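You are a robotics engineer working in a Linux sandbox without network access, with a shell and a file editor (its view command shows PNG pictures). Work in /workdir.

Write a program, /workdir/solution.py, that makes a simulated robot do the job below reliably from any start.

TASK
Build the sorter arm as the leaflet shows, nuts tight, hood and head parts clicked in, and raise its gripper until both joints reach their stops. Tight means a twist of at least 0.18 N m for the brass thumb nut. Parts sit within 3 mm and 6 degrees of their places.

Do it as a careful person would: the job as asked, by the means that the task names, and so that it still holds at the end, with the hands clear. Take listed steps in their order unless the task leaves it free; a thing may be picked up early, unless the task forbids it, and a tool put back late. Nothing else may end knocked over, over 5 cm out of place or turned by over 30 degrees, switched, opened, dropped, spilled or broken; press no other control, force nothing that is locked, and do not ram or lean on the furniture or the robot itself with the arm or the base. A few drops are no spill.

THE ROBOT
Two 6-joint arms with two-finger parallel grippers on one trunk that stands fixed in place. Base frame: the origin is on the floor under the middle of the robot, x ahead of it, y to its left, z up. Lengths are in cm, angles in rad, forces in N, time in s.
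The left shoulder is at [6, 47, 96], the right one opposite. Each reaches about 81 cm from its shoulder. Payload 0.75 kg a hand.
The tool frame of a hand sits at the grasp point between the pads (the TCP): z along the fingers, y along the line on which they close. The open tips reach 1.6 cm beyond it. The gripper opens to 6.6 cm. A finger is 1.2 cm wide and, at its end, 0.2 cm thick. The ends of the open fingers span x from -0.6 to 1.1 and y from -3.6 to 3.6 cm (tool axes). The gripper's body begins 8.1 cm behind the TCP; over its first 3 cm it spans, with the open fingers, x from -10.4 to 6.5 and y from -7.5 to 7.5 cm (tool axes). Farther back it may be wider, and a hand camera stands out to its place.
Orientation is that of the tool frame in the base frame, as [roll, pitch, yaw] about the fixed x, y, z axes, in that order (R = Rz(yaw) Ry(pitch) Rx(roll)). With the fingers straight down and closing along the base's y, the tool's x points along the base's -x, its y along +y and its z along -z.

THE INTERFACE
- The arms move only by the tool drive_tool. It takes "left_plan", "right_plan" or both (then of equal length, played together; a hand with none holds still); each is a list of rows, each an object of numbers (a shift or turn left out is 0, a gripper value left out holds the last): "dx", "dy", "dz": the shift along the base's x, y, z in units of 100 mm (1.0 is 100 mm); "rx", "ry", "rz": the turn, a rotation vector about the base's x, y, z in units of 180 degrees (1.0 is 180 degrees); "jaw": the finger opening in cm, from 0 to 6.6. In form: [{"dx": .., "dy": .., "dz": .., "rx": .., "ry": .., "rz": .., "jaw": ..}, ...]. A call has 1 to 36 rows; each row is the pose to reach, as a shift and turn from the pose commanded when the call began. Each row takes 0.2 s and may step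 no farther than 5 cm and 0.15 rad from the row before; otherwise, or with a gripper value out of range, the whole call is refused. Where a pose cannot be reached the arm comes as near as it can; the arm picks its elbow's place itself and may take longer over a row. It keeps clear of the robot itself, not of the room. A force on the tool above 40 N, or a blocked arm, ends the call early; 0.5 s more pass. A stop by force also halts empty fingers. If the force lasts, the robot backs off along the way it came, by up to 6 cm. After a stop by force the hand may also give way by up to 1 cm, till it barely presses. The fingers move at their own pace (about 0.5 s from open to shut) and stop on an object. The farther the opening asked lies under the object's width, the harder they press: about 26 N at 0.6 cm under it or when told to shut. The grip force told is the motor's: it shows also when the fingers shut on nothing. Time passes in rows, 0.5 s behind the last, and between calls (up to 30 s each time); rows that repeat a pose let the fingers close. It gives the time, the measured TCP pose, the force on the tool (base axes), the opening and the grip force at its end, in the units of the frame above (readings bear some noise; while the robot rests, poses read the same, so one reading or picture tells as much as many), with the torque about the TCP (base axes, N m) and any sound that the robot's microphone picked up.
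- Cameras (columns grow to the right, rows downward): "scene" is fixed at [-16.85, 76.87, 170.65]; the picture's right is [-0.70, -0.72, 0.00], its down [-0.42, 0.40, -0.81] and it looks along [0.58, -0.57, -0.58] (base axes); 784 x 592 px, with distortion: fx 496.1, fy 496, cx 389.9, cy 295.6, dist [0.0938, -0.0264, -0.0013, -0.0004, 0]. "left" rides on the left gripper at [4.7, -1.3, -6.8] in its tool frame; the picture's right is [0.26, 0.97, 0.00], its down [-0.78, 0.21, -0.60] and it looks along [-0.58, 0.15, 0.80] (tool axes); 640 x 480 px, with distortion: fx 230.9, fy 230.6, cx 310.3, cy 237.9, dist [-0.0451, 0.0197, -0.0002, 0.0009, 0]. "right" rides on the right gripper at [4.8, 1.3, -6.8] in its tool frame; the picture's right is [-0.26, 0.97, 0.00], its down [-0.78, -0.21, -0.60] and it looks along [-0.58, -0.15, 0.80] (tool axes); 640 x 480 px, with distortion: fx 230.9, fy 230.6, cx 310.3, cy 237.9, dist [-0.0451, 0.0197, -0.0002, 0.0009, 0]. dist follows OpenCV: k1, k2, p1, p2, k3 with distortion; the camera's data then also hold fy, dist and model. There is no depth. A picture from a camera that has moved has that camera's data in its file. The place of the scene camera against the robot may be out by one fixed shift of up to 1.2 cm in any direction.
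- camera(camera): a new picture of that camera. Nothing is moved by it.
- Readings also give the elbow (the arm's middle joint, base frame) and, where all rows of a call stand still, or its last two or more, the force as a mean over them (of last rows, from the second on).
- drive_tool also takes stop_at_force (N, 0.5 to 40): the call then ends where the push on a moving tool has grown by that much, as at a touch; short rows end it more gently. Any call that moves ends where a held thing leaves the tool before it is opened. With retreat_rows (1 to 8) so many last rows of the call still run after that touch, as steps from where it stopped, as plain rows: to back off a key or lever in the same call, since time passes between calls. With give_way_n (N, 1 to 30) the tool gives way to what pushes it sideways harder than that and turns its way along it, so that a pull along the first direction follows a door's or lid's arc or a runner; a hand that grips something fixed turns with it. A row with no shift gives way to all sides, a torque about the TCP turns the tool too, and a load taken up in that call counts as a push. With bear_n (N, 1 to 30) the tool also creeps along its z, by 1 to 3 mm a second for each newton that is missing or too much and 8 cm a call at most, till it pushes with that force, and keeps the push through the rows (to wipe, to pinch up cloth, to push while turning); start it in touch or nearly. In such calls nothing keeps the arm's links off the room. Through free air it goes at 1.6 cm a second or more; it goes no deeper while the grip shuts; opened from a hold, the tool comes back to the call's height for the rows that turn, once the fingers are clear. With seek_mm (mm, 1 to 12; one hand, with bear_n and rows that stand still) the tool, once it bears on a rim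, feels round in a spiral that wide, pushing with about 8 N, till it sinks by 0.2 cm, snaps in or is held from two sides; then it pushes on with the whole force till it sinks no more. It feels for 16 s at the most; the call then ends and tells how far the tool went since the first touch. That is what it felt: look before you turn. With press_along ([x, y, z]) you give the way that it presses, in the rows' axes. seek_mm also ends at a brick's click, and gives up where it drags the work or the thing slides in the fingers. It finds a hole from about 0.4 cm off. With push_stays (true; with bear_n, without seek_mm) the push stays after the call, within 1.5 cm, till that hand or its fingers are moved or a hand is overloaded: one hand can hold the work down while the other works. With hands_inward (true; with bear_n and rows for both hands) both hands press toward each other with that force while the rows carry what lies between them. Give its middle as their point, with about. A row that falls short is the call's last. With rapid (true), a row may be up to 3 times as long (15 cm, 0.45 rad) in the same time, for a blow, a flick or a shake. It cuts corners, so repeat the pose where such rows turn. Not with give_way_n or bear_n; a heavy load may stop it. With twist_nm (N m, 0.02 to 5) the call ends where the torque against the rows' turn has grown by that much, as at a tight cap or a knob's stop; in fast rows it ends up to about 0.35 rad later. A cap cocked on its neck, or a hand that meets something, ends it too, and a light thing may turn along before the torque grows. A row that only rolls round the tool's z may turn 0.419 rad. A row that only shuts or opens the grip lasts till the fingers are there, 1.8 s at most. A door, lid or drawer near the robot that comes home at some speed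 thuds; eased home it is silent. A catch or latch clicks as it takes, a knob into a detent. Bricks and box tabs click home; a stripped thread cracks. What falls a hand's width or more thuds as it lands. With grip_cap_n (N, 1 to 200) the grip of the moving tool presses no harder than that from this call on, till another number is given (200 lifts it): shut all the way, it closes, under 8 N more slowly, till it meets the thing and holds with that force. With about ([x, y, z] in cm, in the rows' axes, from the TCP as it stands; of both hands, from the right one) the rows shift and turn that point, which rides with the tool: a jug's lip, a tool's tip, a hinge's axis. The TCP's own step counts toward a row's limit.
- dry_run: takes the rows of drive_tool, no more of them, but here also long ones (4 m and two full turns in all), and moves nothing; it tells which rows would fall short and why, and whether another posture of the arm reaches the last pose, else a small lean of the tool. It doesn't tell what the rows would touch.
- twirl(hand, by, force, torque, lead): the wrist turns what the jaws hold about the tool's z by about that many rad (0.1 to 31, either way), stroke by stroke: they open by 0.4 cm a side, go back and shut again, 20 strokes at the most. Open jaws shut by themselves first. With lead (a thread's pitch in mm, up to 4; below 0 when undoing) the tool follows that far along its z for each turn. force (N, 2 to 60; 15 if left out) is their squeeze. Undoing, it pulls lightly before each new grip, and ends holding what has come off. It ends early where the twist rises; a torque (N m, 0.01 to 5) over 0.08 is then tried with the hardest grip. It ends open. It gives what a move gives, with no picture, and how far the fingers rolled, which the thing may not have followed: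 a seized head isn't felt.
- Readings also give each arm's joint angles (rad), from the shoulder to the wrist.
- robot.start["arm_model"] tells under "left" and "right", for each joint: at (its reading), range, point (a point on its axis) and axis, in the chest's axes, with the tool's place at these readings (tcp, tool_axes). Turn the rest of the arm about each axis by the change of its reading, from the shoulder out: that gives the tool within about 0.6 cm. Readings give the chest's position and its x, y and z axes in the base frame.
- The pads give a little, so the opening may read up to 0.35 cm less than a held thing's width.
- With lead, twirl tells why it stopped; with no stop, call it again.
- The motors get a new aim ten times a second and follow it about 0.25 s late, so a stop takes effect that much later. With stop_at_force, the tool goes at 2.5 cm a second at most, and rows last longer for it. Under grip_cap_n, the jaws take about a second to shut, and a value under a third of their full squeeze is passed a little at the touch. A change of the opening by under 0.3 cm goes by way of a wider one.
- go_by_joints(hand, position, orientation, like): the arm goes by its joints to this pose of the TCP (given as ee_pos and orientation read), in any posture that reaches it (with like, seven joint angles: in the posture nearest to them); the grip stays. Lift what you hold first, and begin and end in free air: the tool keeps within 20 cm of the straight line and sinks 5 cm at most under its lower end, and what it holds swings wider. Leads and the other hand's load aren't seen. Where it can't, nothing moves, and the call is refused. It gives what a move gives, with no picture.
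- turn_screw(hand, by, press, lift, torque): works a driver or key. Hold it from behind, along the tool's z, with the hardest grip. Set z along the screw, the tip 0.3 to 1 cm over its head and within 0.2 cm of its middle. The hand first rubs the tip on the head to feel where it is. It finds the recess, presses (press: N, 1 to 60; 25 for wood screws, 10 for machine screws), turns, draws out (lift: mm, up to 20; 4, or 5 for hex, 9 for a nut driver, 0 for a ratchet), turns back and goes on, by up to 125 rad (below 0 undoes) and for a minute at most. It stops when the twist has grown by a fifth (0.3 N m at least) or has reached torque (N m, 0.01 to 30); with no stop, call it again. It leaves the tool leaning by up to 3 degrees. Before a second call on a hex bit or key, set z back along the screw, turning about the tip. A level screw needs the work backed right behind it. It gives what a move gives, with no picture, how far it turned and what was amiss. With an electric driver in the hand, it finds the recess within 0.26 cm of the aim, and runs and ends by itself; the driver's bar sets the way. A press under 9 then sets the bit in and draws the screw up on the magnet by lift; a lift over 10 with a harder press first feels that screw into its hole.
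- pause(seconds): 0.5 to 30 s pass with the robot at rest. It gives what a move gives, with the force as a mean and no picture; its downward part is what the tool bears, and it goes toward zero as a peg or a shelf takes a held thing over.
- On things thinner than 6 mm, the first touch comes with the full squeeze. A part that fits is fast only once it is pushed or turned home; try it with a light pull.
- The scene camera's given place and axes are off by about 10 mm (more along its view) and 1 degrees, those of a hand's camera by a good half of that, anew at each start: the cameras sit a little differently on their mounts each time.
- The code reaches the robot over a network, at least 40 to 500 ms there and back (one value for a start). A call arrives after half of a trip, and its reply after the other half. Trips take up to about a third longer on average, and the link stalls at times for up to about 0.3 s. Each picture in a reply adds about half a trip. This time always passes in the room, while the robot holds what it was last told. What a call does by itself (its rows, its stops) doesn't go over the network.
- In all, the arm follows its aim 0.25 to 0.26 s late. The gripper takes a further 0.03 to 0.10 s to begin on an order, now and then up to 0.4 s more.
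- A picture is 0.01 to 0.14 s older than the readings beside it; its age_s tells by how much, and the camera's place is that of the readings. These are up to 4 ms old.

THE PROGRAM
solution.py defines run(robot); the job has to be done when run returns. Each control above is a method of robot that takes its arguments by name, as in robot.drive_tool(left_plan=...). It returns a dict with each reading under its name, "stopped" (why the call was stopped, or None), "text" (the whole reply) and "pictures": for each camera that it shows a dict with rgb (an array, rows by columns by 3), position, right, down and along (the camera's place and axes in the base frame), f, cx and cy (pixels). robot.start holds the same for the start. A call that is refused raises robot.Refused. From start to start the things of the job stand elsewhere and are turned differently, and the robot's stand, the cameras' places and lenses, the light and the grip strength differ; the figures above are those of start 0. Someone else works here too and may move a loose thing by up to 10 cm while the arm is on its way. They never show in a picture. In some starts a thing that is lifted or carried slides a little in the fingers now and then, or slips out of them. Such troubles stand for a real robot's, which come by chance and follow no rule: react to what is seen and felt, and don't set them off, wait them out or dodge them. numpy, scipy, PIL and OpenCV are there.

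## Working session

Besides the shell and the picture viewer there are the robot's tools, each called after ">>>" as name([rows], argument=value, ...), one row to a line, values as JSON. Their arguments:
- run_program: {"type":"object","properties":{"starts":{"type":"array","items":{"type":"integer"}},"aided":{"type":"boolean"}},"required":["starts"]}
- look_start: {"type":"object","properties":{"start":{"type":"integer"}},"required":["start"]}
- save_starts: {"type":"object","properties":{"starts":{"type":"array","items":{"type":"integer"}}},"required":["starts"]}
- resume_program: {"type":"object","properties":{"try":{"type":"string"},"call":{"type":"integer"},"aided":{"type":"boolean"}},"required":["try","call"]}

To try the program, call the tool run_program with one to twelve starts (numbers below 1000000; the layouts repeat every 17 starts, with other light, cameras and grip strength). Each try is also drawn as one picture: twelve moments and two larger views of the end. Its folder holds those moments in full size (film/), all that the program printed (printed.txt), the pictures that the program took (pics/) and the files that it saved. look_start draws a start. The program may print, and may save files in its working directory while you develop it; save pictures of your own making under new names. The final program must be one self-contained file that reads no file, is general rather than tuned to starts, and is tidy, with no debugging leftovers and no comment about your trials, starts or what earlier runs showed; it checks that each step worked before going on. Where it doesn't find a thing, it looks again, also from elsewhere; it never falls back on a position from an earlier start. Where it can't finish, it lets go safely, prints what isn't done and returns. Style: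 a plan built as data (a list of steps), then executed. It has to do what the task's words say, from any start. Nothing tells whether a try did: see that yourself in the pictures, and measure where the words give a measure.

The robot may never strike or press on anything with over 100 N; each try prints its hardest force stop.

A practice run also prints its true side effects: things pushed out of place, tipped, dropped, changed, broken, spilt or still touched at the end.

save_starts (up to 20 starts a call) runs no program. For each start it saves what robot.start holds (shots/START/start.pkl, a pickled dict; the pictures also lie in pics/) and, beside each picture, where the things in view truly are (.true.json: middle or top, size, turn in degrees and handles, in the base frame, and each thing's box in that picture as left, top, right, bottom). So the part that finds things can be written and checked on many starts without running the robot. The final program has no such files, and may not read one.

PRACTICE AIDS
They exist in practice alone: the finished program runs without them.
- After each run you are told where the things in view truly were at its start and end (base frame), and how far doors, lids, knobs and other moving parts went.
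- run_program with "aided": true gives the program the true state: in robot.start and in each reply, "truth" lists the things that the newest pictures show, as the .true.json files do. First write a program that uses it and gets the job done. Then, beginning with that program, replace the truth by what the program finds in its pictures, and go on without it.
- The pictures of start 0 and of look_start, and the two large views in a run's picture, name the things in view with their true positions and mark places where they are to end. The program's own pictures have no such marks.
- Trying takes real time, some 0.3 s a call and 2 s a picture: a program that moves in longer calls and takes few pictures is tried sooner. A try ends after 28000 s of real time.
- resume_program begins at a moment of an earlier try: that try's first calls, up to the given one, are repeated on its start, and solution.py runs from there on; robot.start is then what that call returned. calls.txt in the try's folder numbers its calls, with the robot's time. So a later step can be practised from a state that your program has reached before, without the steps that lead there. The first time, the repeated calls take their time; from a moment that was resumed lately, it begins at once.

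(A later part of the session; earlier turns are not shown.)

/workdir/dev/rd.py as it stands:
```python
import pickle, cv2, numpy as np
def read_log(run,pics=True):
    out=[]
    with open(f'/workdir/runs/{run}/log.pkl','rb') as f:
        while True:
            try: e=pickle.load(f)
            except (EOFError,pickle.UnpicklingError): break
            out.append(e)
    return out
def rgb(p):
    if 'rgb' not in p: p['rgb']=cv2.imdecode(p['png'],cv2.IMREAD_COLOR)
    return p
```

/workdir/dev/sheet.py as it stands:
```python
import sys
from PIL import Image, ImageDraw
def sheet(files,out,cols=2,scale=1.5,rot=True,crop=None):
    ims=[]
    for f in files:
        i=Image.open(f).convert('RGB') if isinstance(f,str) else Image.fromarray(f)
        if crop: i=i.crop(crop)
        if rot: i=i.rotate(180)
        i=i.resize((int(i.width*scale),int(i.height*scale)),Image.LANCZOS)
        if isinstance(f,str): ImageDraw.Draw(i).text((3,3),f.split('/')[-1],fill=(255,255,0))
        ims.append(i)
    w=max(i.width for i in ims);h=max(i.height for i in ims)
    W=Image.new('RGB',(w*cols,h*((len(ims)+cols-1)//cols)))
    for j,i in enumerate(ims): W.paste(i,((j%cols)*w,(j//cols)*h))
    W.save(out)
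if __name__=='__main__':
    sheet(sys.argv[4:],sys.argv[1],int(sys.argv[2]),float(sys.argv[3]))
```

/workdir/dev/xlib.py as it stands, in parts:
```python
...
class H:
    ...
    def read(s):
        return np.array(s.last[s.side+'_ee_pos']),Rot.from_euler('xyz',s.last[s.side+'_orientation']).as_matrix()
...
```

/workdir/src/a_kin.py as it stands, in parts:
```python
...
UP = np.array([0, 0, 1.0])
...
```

View /workdir/v/a.png

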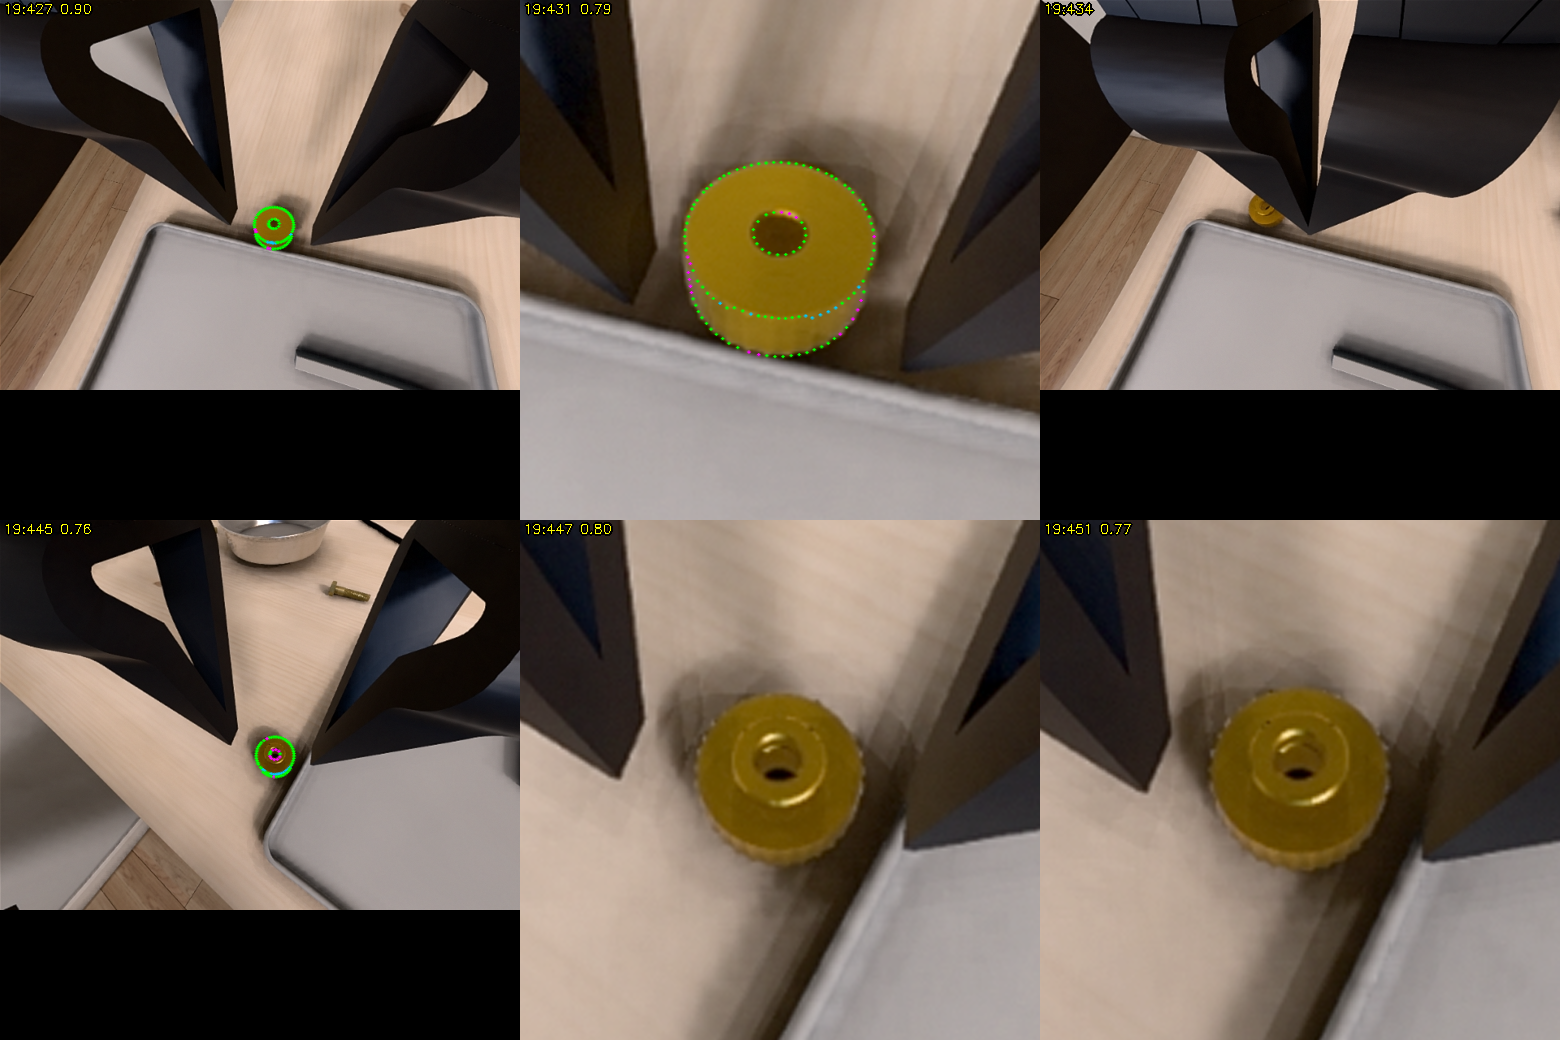

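```bash
cd /workdir/runs; for d in 02[0-9]_* 03*; do [ -f $d/notes.txt ] || continue; s=$(grep "TROUBLE" $d/notes.txt | grep -c "slipped"); if [ $s -gt 0 ]; then echo "$d: $(grep TROUBLE $d/notes.txt | grep slipped | sed 's/.*the \(.*\) slipped.*/\1/' | tr '\n' ',') $(grep -c 'GAVE UP' $d/notes.txt)"; fi; done; ls -d 02[0-9]_* 03* | wc -l; for d in 031*; do echo "$d $(grep TROUBLE $d/notes.txt | cut -d' ' -f3- | head -4| tr '\n' ';')"; done; sed -n 1,195p ../src/c_models.py | sed -n 70,170p
```

```text
022_start100: turret servo, 1
022_start107: wrist servo, 1
024_start108: thumb nut, 0
024_start114: turret servo, 0
024_start116: turret servo, 1
024_start151: battery, 1
031_start206: large servo, 0
031_start217: battery, 0
031_start218: hood, 0
031_start219: thumb nut, 1
47
031_start205 thumb nut 1 on its stud the thumb nut lies tilted;
031_start206 large servo 2 in its cradle the large servo slipped out of the fingers;hood in its place the hood is not where it was;
031_start207 battery in its bay the battery is not where it was;servo board on its pins the servo board lies tilted;
031_start209 
031_start212 
031_start215 
031_start216 
031_start217 battery in its bay the battery slipped out of the fingers;
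031_start218 hood in its place the hood slipped out of the fingers;
031_start219 battery in its bay the base is not where it was;large servo 2 in its cradle the large servo is not where it was;thumb nut 1 on its stud the thumb nut lies tilted;thumb nut 2 on its stud the thumb nut slipped out of the fingers;
                       for near, far in ((4.24, 7.52), (3.02, 3.71))]
            pieces += [peg(METAL, x + u * POST_X, y + s * POST_Y, (DECK_TOP, POST_TOP), 0.6),
                       peg(METAL, x + u * POST_X, y + s * POST_Y, (POST_TOP, top), 0.29, 10)]
    return pieces


def upper_arm_pieces():
    outline = [(TURRET_X - 1.6, 10), (TURRET_X + 1, 8.9), (2.5, 17.5), (2.9, 18.9), (1.9, 20.1), (0.3, 19.8), (TURRET_X - 1.1, 11.4)]
    return [slab(PLAIN, outline, 1, (ARM_Y + s * 1.4, ARM_Y + s * 1.85)) for s in (1, -1)]


def forearm_pieces():
    pieces = [rod(PLAIN, ELBOW_PIVOT - 1.3 * TUBE_AXIS, ELBOW_PIVOT + 11.2 * TUBE_AXIS, 1.15),
              box(METAL, (6.9, 18.05), (ARM_Y - 1.9, ARM_Y + 1.9), (HEAD_TOP - 0.4, HEAD_TOP))]
    pieces += [box(PLAIN, (7.2, 8.9), (ARM_Y + s * 1.2, ARM_Y + s * 1.5), (HEAD_TOP, 11.1)) for s in (1, -1)]
    for x, half_x, half_y in ((10.6, 0.78, 1.53), (13.21, 0.73, 1.34), (16.23, 1.33, 1.63)):
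        pieces += pocket(x, ARM_Y, half_x, half_y, (HEAD_TOP, 9.88))
    return pieces


def lifted(shares):
    """How the upper arm and the forearm have moved once their joints have gone these shares of the way to their stops."""
    upper, fore = (pose(pivot) @ pose(axes=rot_y(-angle)) @ pose(-pivot)
                   for pivot, angle in zip((SHOULDER_PIVOT, ELBOW_PIVOT), shares * JOINT_RANGES))
    return upper, upper @ fore


def base_solid(shares):
    upper, fore = lifted(shares)
    return Solid(base_pieces() + moved(upper, upper_arm_pieces()) + moved(fore, forearm_pieces()))


BASE = base_solid(0)


# A part's frame: origin under the middle of its body, z up, x and y as the base's when it is in place.
def banded_servo(x, y, band, levels, ears, label):
    return [box(material, x, y, z) for material, z in zip((BLACK, band, BLACK), zip(levels, levels[1:]))] + [
        box(BLACK, *ears), box(METAL, x + 0.01, *label)]


def claw_pieces():
    outlines = ([(1.3, 0.63), (1.3, 1.35), (3.6, 2.09), (3.6, 1.41)], [(5.75, 0.42), (5.75, 0.77), (3.6, 2.09), (3.6, 1.41)])
    return [box(BLACK, 1.27, 1.54, (0, 2.1))] + [
        slab(METAL, np.array(outline) * (1, s), 2, (1.0, 1.7)) for outline in outlines for s in (1, -1)]


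SHAPES = {
    'battery': bevelled(BLUE, 3.5, 1.68, 2.0, 0.14) + [box(WHITE, 2.63, 1.23, (1.9, 2.01))],
    'turret servo': banded_servo(0.99, 2.0, RED, (0, 0.9, 2.56, 3.65), (0.84, 2.7, (2.78, 3.03)), (1.44, (1.0, 2.3))) + [
        peg(WHITE, 0, 1.0, (4.1, 4.6), 1.15), peg(WHITE, 0, 1.0, (4.6, 6.0), 0.72)],
    'large servo': [box(BLACK, 2.49, 2.19, (0, 2.5)), box(BLACK, 3.3, (1.13, 1.41), (0.22, 2.28)),
                    box(WHITE, 1.8, (-0.91, 0.6), (2.4, 2.51)), rod(METAL, (1.27, 2.6, 1.25), (1.27, 2.98, 1.25), 1.0)],
    'strap': [box(ORANGE, 6.2, 0.89, (0, 0.6))] + [peg(HOLE, s * POST_X, 0, (0.5, 0.605), 0.37, 10) for s in (1, -1)],
    'thumb nut': [peg(BRASS, 0, 0, (1.3, 1.405), 1.26, 24), peg(KNURL, 0, 0, (0.3, 1.4), 1.27, 24), peg(HOLE, 0, 0, (1.3, 1.41), 0.35, 10)],
    'servo board': [box(GREEN, 3.0, 1.79, (0, 0.16)), box(METAL, 0.9, 0.79, (0.16, 1.6)),
                    box(BLUE, (-2.81, -1.91), (0.02, 1.61), (0.16, 1.03)), box(BLACK, (1.41, 2.78), (-1.6, -0.96), (0.16, 0.9))] + [
        peg(HOLE, s * 2.5, s * 1.19, (0.06, 0.165), 0.23, 8) for s in (1, -1)],
    'hood': [box(GLASS, 3.6, 2.4, (0, 3.0))],
    'wrist servo': banded_servo(0.75, 1.48, BLUE, (0, 0.66, 1.97, 2.65), (0.61, 1.8, (2.02, 2.22)), (1.07, (0.75, 1.76))) + [
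        peg(WHITE, 0, 0.74, (2.95, 3.2), 0.65)],
    'wrist camera': [box(YELLOW, 0.67, 1.27, (0, 4.44)), rod(HOLE, (0.67, 0, 3.58), (1.19, 0, 3.58), 0.58)],
    'claw': claw_pieces(),
}


@dataclass(frozen=True)
class Grip:
    """Where a part may be pinched: the closing line's yaw (degrees), the width there and spots for the fingertips."""
    yaws: tuple
    width: float
    spots: tuple
    lean: int = 45
    cost: float = 0.0
    play: float = 0.2


class Kind:
    """A kind of part. It looks and fits the same after 1 / folds of a turn; it is spotted by its colour."""

    def __init__(self, name, colour, folds, grips, number=1):
        self.name, self.colour, self.folds, self.grips, self.number = name, colour, folds, grips, number
        self.solid = Solid(SHAPES[name])
        self.core = self.solid.middles[self.solid.materials == colour][0]
        self.radius = float(np.linalg.norm(self.solid.corners - self.core, axis=1).max())


KINDS = {kind.name: kind for kind in (
    Kind('battery', BLUE, 2, [Grip((90,), 3.36, ((0, 0, 1.0),))]),
    Kind('turret servo', BLACK, 1, [Grip((0,), 1.98, ((0, -0.5, 2.0),)), Grip((90,), 5.4, ((0, 0, 1.6),)),
                                    Grip((0, 45, 90, 135), 1.44, ((0, 1.0, 5.15),), cost=4.0, play=0.85)]),
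    Kind('large servo', BLACK, 1, [Grip((0,), 4.98, ((0, -0.3, 1.4), (0, -1.0, 1.4), (0, -1.6, 1.4)))], number=2),
    Kind('strap', ORANGE, 2, [Grip((90,), 1.78, ((0, 0, 0.08),), lean=30)], number=2),
    Kind('thumb nut', BRASS, 36, [Grip((0, 30, 60, 90, 120, 150), 2.54, ((0, 0, 0.45),), lean=15)], number=2),
    Kind('servo board', GREEN, 1, [Grip((0,), 1.8, ((0, 0, 0.5),)), Grip((90,), 1.58, ((0, 0, 0.5),))]),
    Kind('hood', GLASS, 2, [Grip((90,), 4.8, tuple((x, 0, 2.0) for x in (0, -2.0, 2.0, -2.7, 2.7)))]),
    Kind('wrist servo', BLACK, 1, [Grip((0,), 1.5, ((0, 0, 1.2),)), Grip((90,), 3.6, ((0, 0, 1.4),), cost=1.0)]),
    Kind('wrist camera', YELLOW, 1, [Grip((90,), 2.56, ((0, 0, 2.4),))]),
    Kind('claw', BLACK, 1, [Grip((90,), 3.08, ((0, 0, 0.9),))]))}
```

```bash
cd /workdir; cat dev/log.py dev/aid.py dev/full.py
```

```text
import pickle as _pk, time as _time, os as _os
class Logged:
    """dev wrapper: records every call"""
    def __init__(s,robot):
        s._r=robot; s.start=robot.start; s.Refused=robot.Refused; s.n=0; s.tag=''; s.truth=[]; s.seen=[]
        s.f=open('log.pkl','wb'); s._put('start',{},robot.start,0)
    def _put(s,name,kw,r,dt):
        d={k:v for k,v in r.items() if k!='pictures'}
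        if r.get('truth'):
            s.truth=r['truth']
            for t in r['truth']:
                s.seen=[u for u in s.seen if not (u['name']==t['name'] and (t['name']=='sorter arm base' or norm(np.subtract(u['centre'],t['centre']))<1))][-150:]+[t]
        if r.get('pictures'):
            d['pictures']={c:{k:v for k,v in p.items() if k!='rgb'} for c,p in r['pictures'].items()}
        _pk.dump(dict(n=s.n,name=name,kw=kw,r=d,dt=dt,tag=s.tag),s.f); s.f.flush()
        if name!='camera' and name!='start':
            extra=r.get('stopped') or ''
            for key in r:
                if not key.startswith(('left','right','chest','stop')) and key not in ('stopped','text','t','truth','pictures'): extra+=f' {key}={r[key]}'
            for line in r.get('text','').split('\n'):
                if line and not line.startswith(('left','right','chest','t:','stopped')) and line.split(':')[0] not in r: extra+=' // '+line
                if 'out of reach' in line: extra+=' // '+line
            if extra: note('   !',extra)
    def __getattr__(s,name):
        fn=getattr(s._r,name)
        def call(**kw):
            t=_time.time(); s.n+=1
            r=fn(**kw); s._put(name,kw,r,_time.time()-t); s.reply=r; return r
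        return call


_S = {'robot': None, 'bench': None, 'keep': None, 'step': 0}
_NAMES={'large servo':'large servo','servo strap':'strap','turret servo':'turret servo','servo board':'servo board','battery pack':'battery','brass thumb nut':'thumb nut','board hood':'hood','wrist servo':'wrist servo','wrist camera':'wrist camera','claw gripper':'claw'}
_CENTRE={'large servo':(0,.35,1.25),'strap':(0,0,.3),'thumb nut':(0,0,.7),'turret servo':(0,0,3),'wrist servo':(0,0,1.6),'servo board':(0,0,.8),'battery':(0,0,1),'hood':(0,0,1.5),'wrist camera':(.3,0,2.2),'claw':(2.3,0,1.1)}
def _fmt(a):
    if isinstance(a, np.ndarray):
        if a.shape == (6,): return '[' + ' '.join(f'{v*10:.1f}' for v in a[:3]) + '|' + ' '.join(f'{v/DEG:.1f}' for v in a[3:]) + ']'
        return '[' + ' '.join(f'{v:.2f}' for v in a.ravel()) + ']'
    if isinstance(a, (float, np.floating)): return f'{a:.2f}'
    return str(a)
def note(*a):
    r = _S['robot']
    with open('notes.txt', 'a') as f: f.write(f'{r.n if r else 0} ' + ' '.join(_fmt(x) for x in a) + '\n')
def keep(tag, view, fit):
    r = _S['robot']
    if r is None or not hasattr(fit, 'agree') or len(fit.agree) != len(fit.outline.points): return
    with open('fits.pkl', 'ab') as f:
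        _pk.dump(dict(n=r.n, tag=tag, side=view.arm.side, frame=fit.frame, merit=fit.merit, score=fit.score, points=apply(fit.frame, fit.outline.points).astype('f4'), agree=fit.agree.astype('f4'), telling=fit.outline.telling.astype('i1')), f)
def describe(g):
    x = g.tool[:3, 0]; return f'{math.degrees(math.atan2(x[1], x[0])):.0f}/{math.degrees(math.asin(x[2])):.0f}'
def _truth(name, near):
    r = _S['robot']
    T = [t for t in r.truth if _NAMES.get(t['name']) == name]
    return min(T, key=lambda t: norm(np.array(t['centre']) - near)) if T else None
def check_truth(b, p):
    c = apply(p.frame, _CENTRE[p.kind.name]); T = [t for t in _S['robot'].seen if _NAMES.get(t['name']) == p.kind.name]
    if not T: return 0
    t = min(T, key=lambda t: norm(np.array(t['centre']) - c)); per = 360 / p.kind.folds
    return norm(np.array(t['centre']) - c) + abs((math.degrees(yaw_of(p.frame)) - t['yaw'] + per / 2) % per - per / 2) / 20
def true_error(b, p, target):
    r = _S['robot']; B = [t for t in r.seen if t['name'] == 'sorter arm base']
    t = _truth(p.kind.name, apply(p.frame, _CENTRE[p.kind.name]))
    if not B or t is None: return ''
    base = pose([*B[-1]['centre'][:2], 75.6], rot_z(B[-1]['yaw'] * DEG))
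    e = apply(inv(base), t['centre']) - apply(target, _CENTRE[p.kind.name]); per = 360 / p.kind.folds
    return 'T[' + ' '.join(f'{v*10:.1f}' for v in e) + f"|t{t.get('tilt', 0):.0f} {(t['yaw'] - math.degrees(yaw_of(base @ target)) + per / 2) % per - per / 2:.1f}]"
_SEATS = [TURRET_POCKET, BATTERY_BAY, *CRADLES, *STRAP_POSTS, *STUDS, BOARD_PINS, HOOD_PAD, *HEAD_POCKETS]
_ARM = 'errors gripped in_hand mount aim sense order command bias reading angles gap force twist reply clicks'.split()
def mark(tag):
    b, r = _S['bench'], _S['robot']
    if b is None: return
    d = dict(step=_S['step'], tag=tag, arms=[{**{k: getattr(a, k) for k in _ARM}, 'reply': {k: v for k, v in a.reply.items() if k not in ('pictures', 'truth')}, 'held': b.parts.index(a.held) if a.held else None, 'grasp': a.grasp and grasps_of(a.held.kind).index(a.grasp) if a.held else None} for a in b.arms],
             state=b.calibration.state, cov=b.calibration.covariance, tints=b.tints, base=b.base.frame, seen=r.seen[-40:] if tag == 'look' else r.seen, truth=r.truth, origin=b.origin, lost_at=b.lost_at, shares=b.shares, known=b.base_known, mistakes=[(k.name, p) for k, p in b.mistakes],
             parts=[{**{k: v for k, v in vars(p).items() if k not in ('solid', 'kind')}, 'kind': p.kind.name, 'seat': _SEATS.index(p.seat) if p.seat else None} for p in b.parts])
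    _os.makedirs('ck', exist_ok=True); _pk.dump(d, open(f'ck/{r.n}.pkl' if tag != 'look' else f'ck/{r.n}.look', 'wb'))
    if tag != 'look': note('MARK', _S['step'], tag)
def restore(cls, robot, d):
    start = robot.start
    robot.start = {**start, 'pictures': {s: dict(right=(1, 0, 0), down=(0, 1, 0), along=(0, 0, 1), position=(0, 0, 0)) for s in ('left', 'right')}}
    for s in ('left', 'right'):
        for k, v in (('ee_pos', (30, 0, 100)), ('orientation', (3.1, 0, 3.1)), ('joint angles', [0] * 7), ('finger_gap', 0), ('gripper_force', 0), ('wrist_force', (0, 0, 0)), ('torque', (0, 0, 0))): robot.start.setdefault(f'{s}_{k}', v)
    relax, Arm.relax = Arm.relax, lambda s: None
    b = cls(robot); Arm.relax = relax
    b.parts = []
    for p in d['parts']:
        t = Thing(KINDS[p['kind']].solid, p['frame'], KINDS[p['kind']]); vars(t).update({k: v for k, v in p.items() if k != 'kind'}); t.seat = None if p.get('seat') is None else _SEATS[p['seat']]; b.parts.append(t)
    for a, s in zip(b.arms, d['arms']):
        a.bias = np.zeros(6); a.clicks = 0; a.gripped = s['in_hand']; vars(a).update(s); a.held = None if s['held'] is None else b.parts[s['held']]; a.grasp = grasps_of(a.held.kind)[s['grasp']] if a.held and s.get('grasp') is not None else None
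    b.calibration.state, b.calibration.covariance, b.tints, b.base.frame = d['state'], d['cov'], {k: v if isinstance(v, list) else [v] for k, v in d['tints'].items()}, d['base']
    b.lost_at = d.get('lost_at'); b.shares = d.get('shares', np.zeros(2)); b.base.solid = base_solid(b.shares)
    b.renew_landmarks(); robot.seen = d['seen']; robot.truth = d.get('truth', []); b.origin = d.get('origin'); b.base_known = d.get('known', True); b.mistakes = [(KINDS[k], p) for k, p in d.get('mistakes', [])]; _S['step'] = d['step']
    return b
def begin(cls, robot):
    robot = _S['robot'] = Logged(robot)
    if _RESUME:
        import base64
        d = _pk.loads(base64.b64decode(_RESUME)); b = restore(cls, robot, d); robot.n = _RESUME_AT
    else: b = cls(robot)
    _S['bench'] = b
    return b
def say(b, arm, tag, seat):
    note('  ' + tag, f'q6 {arm.angles[5]:.2f} tw {arm.twist:.3f} gap {arm.gap:.2f}', arm.force, apply(inv(b.base.frame @ seat.frame) @ arm.tool, (0, 0, 1.2)) * 10)
def joints_now():
    r = _S['robot']
    return ' '.join(f"{t['name'][:4]} {t.get('now', t['centre'])}" for t in r.truth if t['name'] in ('forearm', 'upper arm', 'sorter arm base'))
def execute(robot, plan):
    b = begin(Worker, robot)
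    while _S['step'] < len(plan):
        step = plan[_S['step']]
        if not carry_out(b, step):
            note('GAVE UP', step.goal); return
        _S['step'] += 1
        mark('step')
    note('FINISHED')


def run(robot):
    execute(robot, PLAN)
```

```bash
cd /workdir/dev; cat > slips.py <<'E'
from lib import *
import glob,re,pickle,sys
def load(run):
    out=[]
    with open(f'/workdir/runs/{run}/log.pkl','rb') as f:
        while True:
            try: out.append(pickle.load(f))
            except Exception: break
    return out
N={'large servo':'large servo','strap':'servo strap','turret servo':'turret servo','servo board':'servo board','battery':'battery pack','thumb nut':'brass thumb nut','hood':'board hood','wrist servo':'wrist servo','wrist camera':'wrist camera','claw':'claw gripper'}
for p in sorted(glob.glob('/workdir/runs/0[1-9]*/notes.txt')):
    run=p.split('/')[-2]
    if len(sys.argv)>1 and run<sys.argv[1]: continue
    L=open(p).read().split('\n')
    for i,l in enumerate(L):
        m=re.match(r'(\d+) TROUBLE .* the (.*) slipped',l)
        if m:
            n=int(m[1]); log=load(run); print(run,n,m[2],'GAVE UP' if any('GAVE UP' in x for x in L) else '', [x for x in L if 'GAVE UP' in x])
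            last=None
            for c in log:
                if n-8<c['n']<n+14:
                    for t in c['r'].get('truth') or []:
                        if t['name']==N[m[2]]:
                            s=(t['centre'],t.get('tilt'),t['yaw'])
                            if s!=last and (N[m[2]] not in('brass thumb nut','large servo','servo strap') or True): print('    ',c['n'],s)
                            last=s
E
python slips.py 2>&1 | awk '!seen[$2 $3 $4 $5 $6]++' | head -90
```

```text
019_start15 124 thumb nut GAVE UP ['214 GAVE UP thumb nut 1 on its stud']
     117 ([34.3, 63.0, 75.7], 0, -82.0)
     117 ([26.9, -7.9, 87.4], 1, 156.0)
     118 ([26.9, -7.8, 86.7], 0, 159.0)
     119 ([26.9, -7.8, 86.7], 0, 160.0)
     122 ([26.9, -7.7, 86.8], 1, 170.0)
     123 ([26.9, -7.8, 86.7], 0, 153.0)
     125 ([26.9, -7.8, 86.7], 0, 141.0)
019_start15 179 thumb nut GAVE UP ['214 GAVE UP thumb nut 1 on its stud']
     172 ([26.5, -7.8, 87.8], 7, -21.0)
     172 ([26.7, -6.8, 86.4], 4, 174.0)
     173 ([26.6, -7.8, 87.8], 3, -20.0)
     173 ([26.8, -6.9, 86.4], 3, 175.0)
     174 ([26.6, -7.9, 87.8], 4, -21.0)
     174 ([26.8, -6.9, 86.4], 5, 176.0)
     175 ([26.7, -8.0, 87.8], 4, -21.0)
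     175 ([26.9, -6.9, 86.4], 6, 178.0)
     176 ([26.8, -8.0, 87.8], 4, -21.0)
     177 ([27.0, -7.9, 86.9], 17, -8.0)
     177 ([27.3, -5.4, 86.1], 0, -169.0)
     178 ([27.0, -7.9, 86.9], 19, -8.0)
     179 ([27.0, -7.9, 86.9], 21, -8.0)
     179 ([27.3, -5.5, 86.1], 0, -169.0)
     180 ([25.4, -16.3, 76.2], 53, 170.0)
022_start100 33 turret servo GAVE UP ['417 GAVE UP turret servo in its pocket']
     26 ([35.4, -20.6, 78.4], 0, -146.0)
     33 ([38.0, -25.8, 78.1], 75, -163.0)
022_start107 1378 wrist servo GAVE UP ['1706 GAVE UP wrist servo in its place']
     1371 ([53.0, -9.5, 89.9], 13, -95.0)
     1372 ([53.0, -9.4, 89.9], 13, -95.0)
     1373 ([53.0, -9.5, 90.0], 14, -95.0)
     1377 ([50.7, -12.1, 89.5], 17, -99.0)
024_start108 344 thumb nut  []
     337 ([36.4, 24.8, 88.4], 3, -32.0)
     337 ([48.1, 25.1, 86.1], 0, -117.0)
     338 ([36.6, 24.7, 87.6], 3, -32.0)
     339 ([36.5, 24.8, 87.5], 3, -32.0)
     341 ([36.5, 25.0, 86.7], 0, -27.0)
     343 ([36.5, 25.0, 86.7], 0, -24.0)
     346 ([36.5, 25.0, 86.7], 0, -28.0)
     354 ([36.5, 25.0, 86.7], 0, -153.0)
     355 ([36.5, 25.0, 86.7], 0, 81.0)
024_start114 33 turret servo  []
     26 ([41.8, -25.1, 78.0], 0, 88.0)
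     33 ([39.5, -23.4, 77.6], 60, 93.0)
024_start116 57 turret servo GAVE UP ['389 GAVE UP turret servo in its pocket']
     50 ([35.5, -0.6, 80.1], 0, 180.0)
     57 ([15.4, 4.6, 47.5], 160, -46.0)
     58 ([12.9, 4.6, 31.9], 147, -103.0)
     59 ([-16.3, 23.1, 2.7], 75, 74.0)
     60 ([-16.2, 23.1, 2.7], 75, 74.0)
024_start151 111 battery GAVE UP ['173 GAVE UP battery in its bay']
     104 ([28.1, -47.7, 76.0], 0, -33.0)
     109 ([28.2, -47.7, 76.0], 0, -33.0)
     110 ([28.3, -47.7, 76.0], 0, -35.0)
     121 ([29.9, -52.8, 76.0], 0, -43.0)
031_start206 149 large servo  []
     142 ([49.1, 5.3, 83.5], 0, 91.0)
     142 ([40.9, 25.5, 76.6], 0, 90.0)
     148 ([41.1, 25.6, 76.6], 0, 90.0)
031_start217 86 battery  []
     79 ([34.2, -23.6, 76.4], 0, -89.0)
     85 ([34.1, -23.5, 76.4], 0, -89.0)
     86 ([34.5, -24.2, 76.4], 0, -88.0)
031_start218 624 hood  []
     617 ([47.3, -25.5, 76.9], 0, -90.0)
     622 ([47.4, -25.5, 76.9], 0, -90.0)
     623 ([47.4, -27.3, 76.9], 0, -91.0)
031_start219 433 thumb nut GAVE UP ['569 GAVE UP thumb nut 2 on its stud']
     426 ([33.7, 53.7, 75.9], 20, -100.0)
     426 ([27.0, -7.9, 86.1], 0, 76.0)
     432 ([33.7, 53.7, 75.9], 19, -100.0)
     433 ([30.5, 54.6, 75.8], 175, -140.0)
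     434 ([30.2, 54.3, 75.7], 180, -125.0)
```

```bash
cd /workdir; sed -n 1,70p src/a_kin.py; cat src/b_solid.py; sed -n 170,195p src/c_models.py
```

```text
import functools
import itertools
import math
from collections import Counter
from dataclasses import dataclass, replace

import cv2
import numpy as np
from scipy.spatial import cKDTree
from scipy.spatial.transform import Rotation

DEG = math.pi / 180
UP = np.array([0, 0, 1.0])
DOWN = np.diag([-1.0, 1.0, -1.0])


# ---------------------------------------------------------------- rigid motions

def rot(vector):
    """Rotation matrix of a rotation vector."""
    return cv2.Rodrigues(np.asarray(vector, float).reshape(3, 1).copy())[0]


def rotvec(matrix):
    return Rotation.from_matrix(matrix[:3, :3]).as_rotvec()


def rot_x(a):
    c, s = math.cos(a), math.sin(a)
    return np.array([[1, 0, 0], [0, c, -s], [0, s, c]])


def rot_y(a):
    c, s = math.cos(a), math.sin(a)
    return np.array([[c, 0, s], [0, 1, 0], [-s, 0, c]])


def rot_z(a):
    c, s = math.cos(a), math.sin(a)
    return np.array([[c, -s, 0], [s, c, 0], [0, 0, 1]])


def pose(place=(0, 0, 0), axes=None):
    result = np.eye(4)
    result[:3, 3] = place
    if axes is not None:
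        result[:3, :3] = axes
    return result


def inv(frame):
    return pose(-frame[:3, :3].T @ frame[:3, 3], frame[:3, :3].T)


def apply(frame, points):
    return np.asarray(points, float) @ frame[:3, :3].T + frame[:3, 3]


def shifted(frame, by):
    return pose(frame[:3, 3] + by, frame[:3, :3])


def raised(frame, height):
    return shifted(frame, height * UP)


def nudged(frame, step):
    """The frame shifted by step[:3] and turned about its own origin by step[3:] (outer axes)."""
    return pose(frame[:3, 3] + step[:3], rot(step[3:]) @ frame[:3, :3])



# ---------------------------------------------------------------- solids made of convex pieces

NOTHING, PLAIN, METAL, WOOD, ORANGE, BRASS, BLACK, WHITE, BLUE, GREEN, YELLOW, RED, GLASS, FINGER, HOLE, KNURL = range(16)


def rectangle(x, y, z):
    return np.array([(x[0], y[0], z), (x[1], y[0], z), (x[1], y[1], z), (x[0], y[1], z)], float)


def box(material, x, y, z):
    """A piece is (material, one end's outline, the other end's outline, whether its sides are round).
    A single number for x or y is half the width about zero."""
    x, y = [(-a, a) if np.isscalar(a) else a for a in (x, y)]
    return material, rectangle(x, y, z[0]), rectangle(x, y, z[1]), False


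def bevelled(material, x, y, height, bevel):
    def level(inset, z):
        a, b, c = x - inset, y - inset, bevel - 0.5 * inset
        return np.array([(a, b - c, z), (a - c, b, z), (c - a, b, z), (-a, b - c, z),
                         (-a, c - b, z), (c - a, -b, z), (a - c, -b, z), (a, c - b, z)])
    levels = level(bevel, 0), level(0, bevel), level(0, height - bevel), level(bevel, height)
    return [(material, low, high, False) for low, high in zip(levels, levels[1:])]


def slab(material, outline, axis, span):
    """A convex outline in the two other axes, drawn out along one axis."""
    return material, *[np.insert(np.array(outline, float), axis, level, axis=1) for level in span], False


def rod(material, start, end, radius, sides=16):
    start, end = np.array(start, float), np.array(end, float)
    along = unit(end - start)
    first = unit(np.cross(along, (0, 1, 0) if abs(along[1]) < 0.9 else (1, 0, 0)))
    angles = np.arange(sides)[:, None] * 2 * math.pi / sides
    ring = (np.cos(angles) * first + np.sin(angles) * np.cross(along, first)) / math.cos(math.pi / sides) ** 0.67
    return material, start + radius * ring, end + radius * ring, True


def peg(material, x, y, z, radius, sides=16):
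    return rod(material, (x, y, z[0]), (x, y, z[1]), radius, sides)


def moved(frame, pieces):
    return [(material, apply(frame, a), apply(frame, b), smooth) for material, a, b, smooth in pieces]


class Solid:
    def __init__(self, pieces):
        self.pieces = pieces
        corners, normals, anchors, edges, starts = [], [], [], [], []
        for index, (_, a, b, smooth) in enumerate(pieces):
            n, v, f = len(a), len(corners), len(normals)
            middle = (a.mean(0) + b.mean(0)) / 2
            sides = np.cross(np.roll(b, -1, 0) - a, b - np.roll(a, -1, 0))
            caps = [np.cross(e - e.mean(0), np.roll(e, -1, 0) - e.mean(0)).sum(0) for e in (a, b)]
            points = np.r_[a, a[:1], b[:1]]
            outward = unit(np.r_[sides, caps])
            outward *= np.sign(((points - middle) * outward).sum(1))[:, None]
            starts.append(f)
            corners += [*a, *b]
            normals += list(outward)
            anchors += list(points)
            for i in range(n):
                j = (i + 1) % n
                edges += [(v + i, v + j, f + i, f + n, index, 0), (v + n + i, v + n + j, f + i, f + n + 1, index, 0),
                          (v + j, v + n + j, f + i, f + j, index, smooth)]
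        self.corners, self.normals, self.edges = np.array(corners), np.array(normals), np.array(edges, int)
        self.offsets = (self.normals * anchors).sum(1)
        self.starts = np.array(starts)
        self.counts = np.diff(np.r_[self.starts, len(normals)])
        self.materials = np.array([p[0] for p in pieces])
        clouds = [np.r_[p[1], p[2]] for p in pieces]
        self.middles = np.array([(c.min(0) + c.max(0)) / 2 for c in clouds])
        self.radii = np.array([np.linalg.norm(c - m, axis=1).max() for c, m in zip(clouds, self.middles)])
        self.low, self.high = self.corners.min(0), self.corners.max(0)

    def planes(self, index):
        span = slice(self.starts[index], self.starts[index] + self.counts[index])
        return self.normals[span], self.offsets[span]

    def cast(self, origin, rays):
        """Distance along each unit ray to the first piece that it meets, and that piece (-1: none)."""
        depth, piece = np.full(len(rays), np.inf), np.full(len(rays), -1)
        to = self.middles - origin
        along = rays @ to.T
        near = (to * to).sum(1) - along * np.abs(along) < self.radii ** 2
        for index in np.flatnonzero(near.any(0)):
            chosen = np.flatnonzero(near[:, index])
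            normals, offsets = self.planes(index)
            rate = normals @ rays[chosen].T
            reach = (offsets - normals @ origin)[:, None] / np.where(rate == 0, 1e-12, rate)
            enter = np.where(rate < 0, reach, 0).max(0)
            hit = (enter < np.where(rate >= 0, reach, np.inf).min(0)) & (enter < depth[chosen])
            depth[chosen[hit]], piece[chosen[hit]] = enter[hit], index
        return depth, piece

    def distance(self, points, within=3.0):
        """How far each point lies outside the solid (a lower bound, at most within)."""
        result = np.full(len(points), float(within))
        close = np.flatnonzero(((points > self.low - within) & (points < self.high + within)).all(1))
        if len(close):
            points = points[close]
            square = (points ** 2).sum(1)[:, None] - 2 * points @ self.middles.T + (self.middles ** 2).sum(1)
            near = square < (self.radii + within) ** 2
            for index in np.flatnonzero(near.any(0)):
                chosen = np.flatnonzero(near[:, index])
                normals, offsets = self.planes(index)
                gap = (normals @ points[chosen].T - offsets[:, None]).max(0)
                result[close[chosen]] = np.minimum(result[close[chosen]], gap)
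        return result

    def points(self):
        """Points along all edges and in the middle of each piece, for clearance checks."""
        spacing = 0.6
        a, b = self.corners[self.edges[:, 0]], self.corners[self.edges[:, 1]]
        counts = np.ceil(np.linalg.norm(b - a, axis=1) / spacing).astype(int) + 1
        points = np.concatenate([np.linspace(p, q, n) for p, q, n in zip(a, b, counts)])
        return np.r_[self.middles, points[np.unique(np.round(points / (0.6 * spacing)), axis=0, return_index=True)[1]]]


def gap_between(solid, frame, other, within):
    """The clearance (at most within) between a solid at that pose in the other's frame, and the other."""
    corners = apply(frame, solid.corners)
    if (corners.min(0) > other.high + within).any() or (corners.max(0) < other.low - within).any():
        return within
    return min(other.distance(apply(frame, solid.points), within).min(), solid.distance(apply(inv(frame), other.points), within).min())


def cast_all(things, rays):
    """things: (solid, pose in the camera's frame). Gives depth, material and the number of the thing."""
    depth, material, which = np.full(len(rays), np.inf), np.zeros(len(rays), int), np.full(len(rays), -1)
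    for number, (solid, frame) in enumerate(things):
        reach, piece = solid.cast(inv(frame)[:3, 3], rays @ frame[:3, :3])
        nearer = reach < depth
        depth[nearer], material[nearer], which[nearer] = reach[nearer], solid.materials[piece[nearer]], number
    return depth, material, which

@dataclass(frozen=True)
class Seat:
    """A part's place on the base. It meets its guides at the height entry, and is safely between them below sunk."""
    kind: str
    place: tuple
    entry: float
    sunk: float
    yaw: float = 0.0
    threaded: bool = False
    clicks: bool = False

    @property
    def frame(self):
        return pose(self.place, rot_z(self.yaw * DEG))


BATTERY_BAY = Seat('battery', (11.76, FRONT_Y, BOARD_TOP), 0.81, 0.4)
TURRET_POCKET = Seat('turret servo', (-15.35, 0, BOARD_TOP), 1.9, 0.7)
CRADLES = [Seat('large servo', (TURRET_X, ARM_Y + s * 5.25, DECK_TOP), 1.22, 0.4, 90 + s * 90) for s in (1, -1)]
STRAP_POSTS = [Seat('strap', (TURRET_X, ARM_Y + s * POST_Y, POST_TOP), 1.25, 0.45) for s in (1, -1)]
STUDS = [Seat('thumb nut', (TURRET_X - POST_X, ARM_Y + s * POST_Y, POST_TOP + 0.6), 0.65, 0.8, threaded=True) for s in (1, -1)]
BOARD_PINS = Seat('servo board', (PAD_X, FRONT_Y, 2.4), 0.47, 0.25)
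HOOD_PAD = Seat('hood', (PAD_X, FRONT_Y, BOARD_TOP), 2.5, 0.3, clicks=True)
HEAD_POCKETS = [Seat(kind, (x, ARM_Y, HEAD_TOP), 0.68, 0.35, clicks=True)
                for kind, x in (('wrist servo', 10.6), ('wrist camera', 13.21), ('claw', 16.23))]
```

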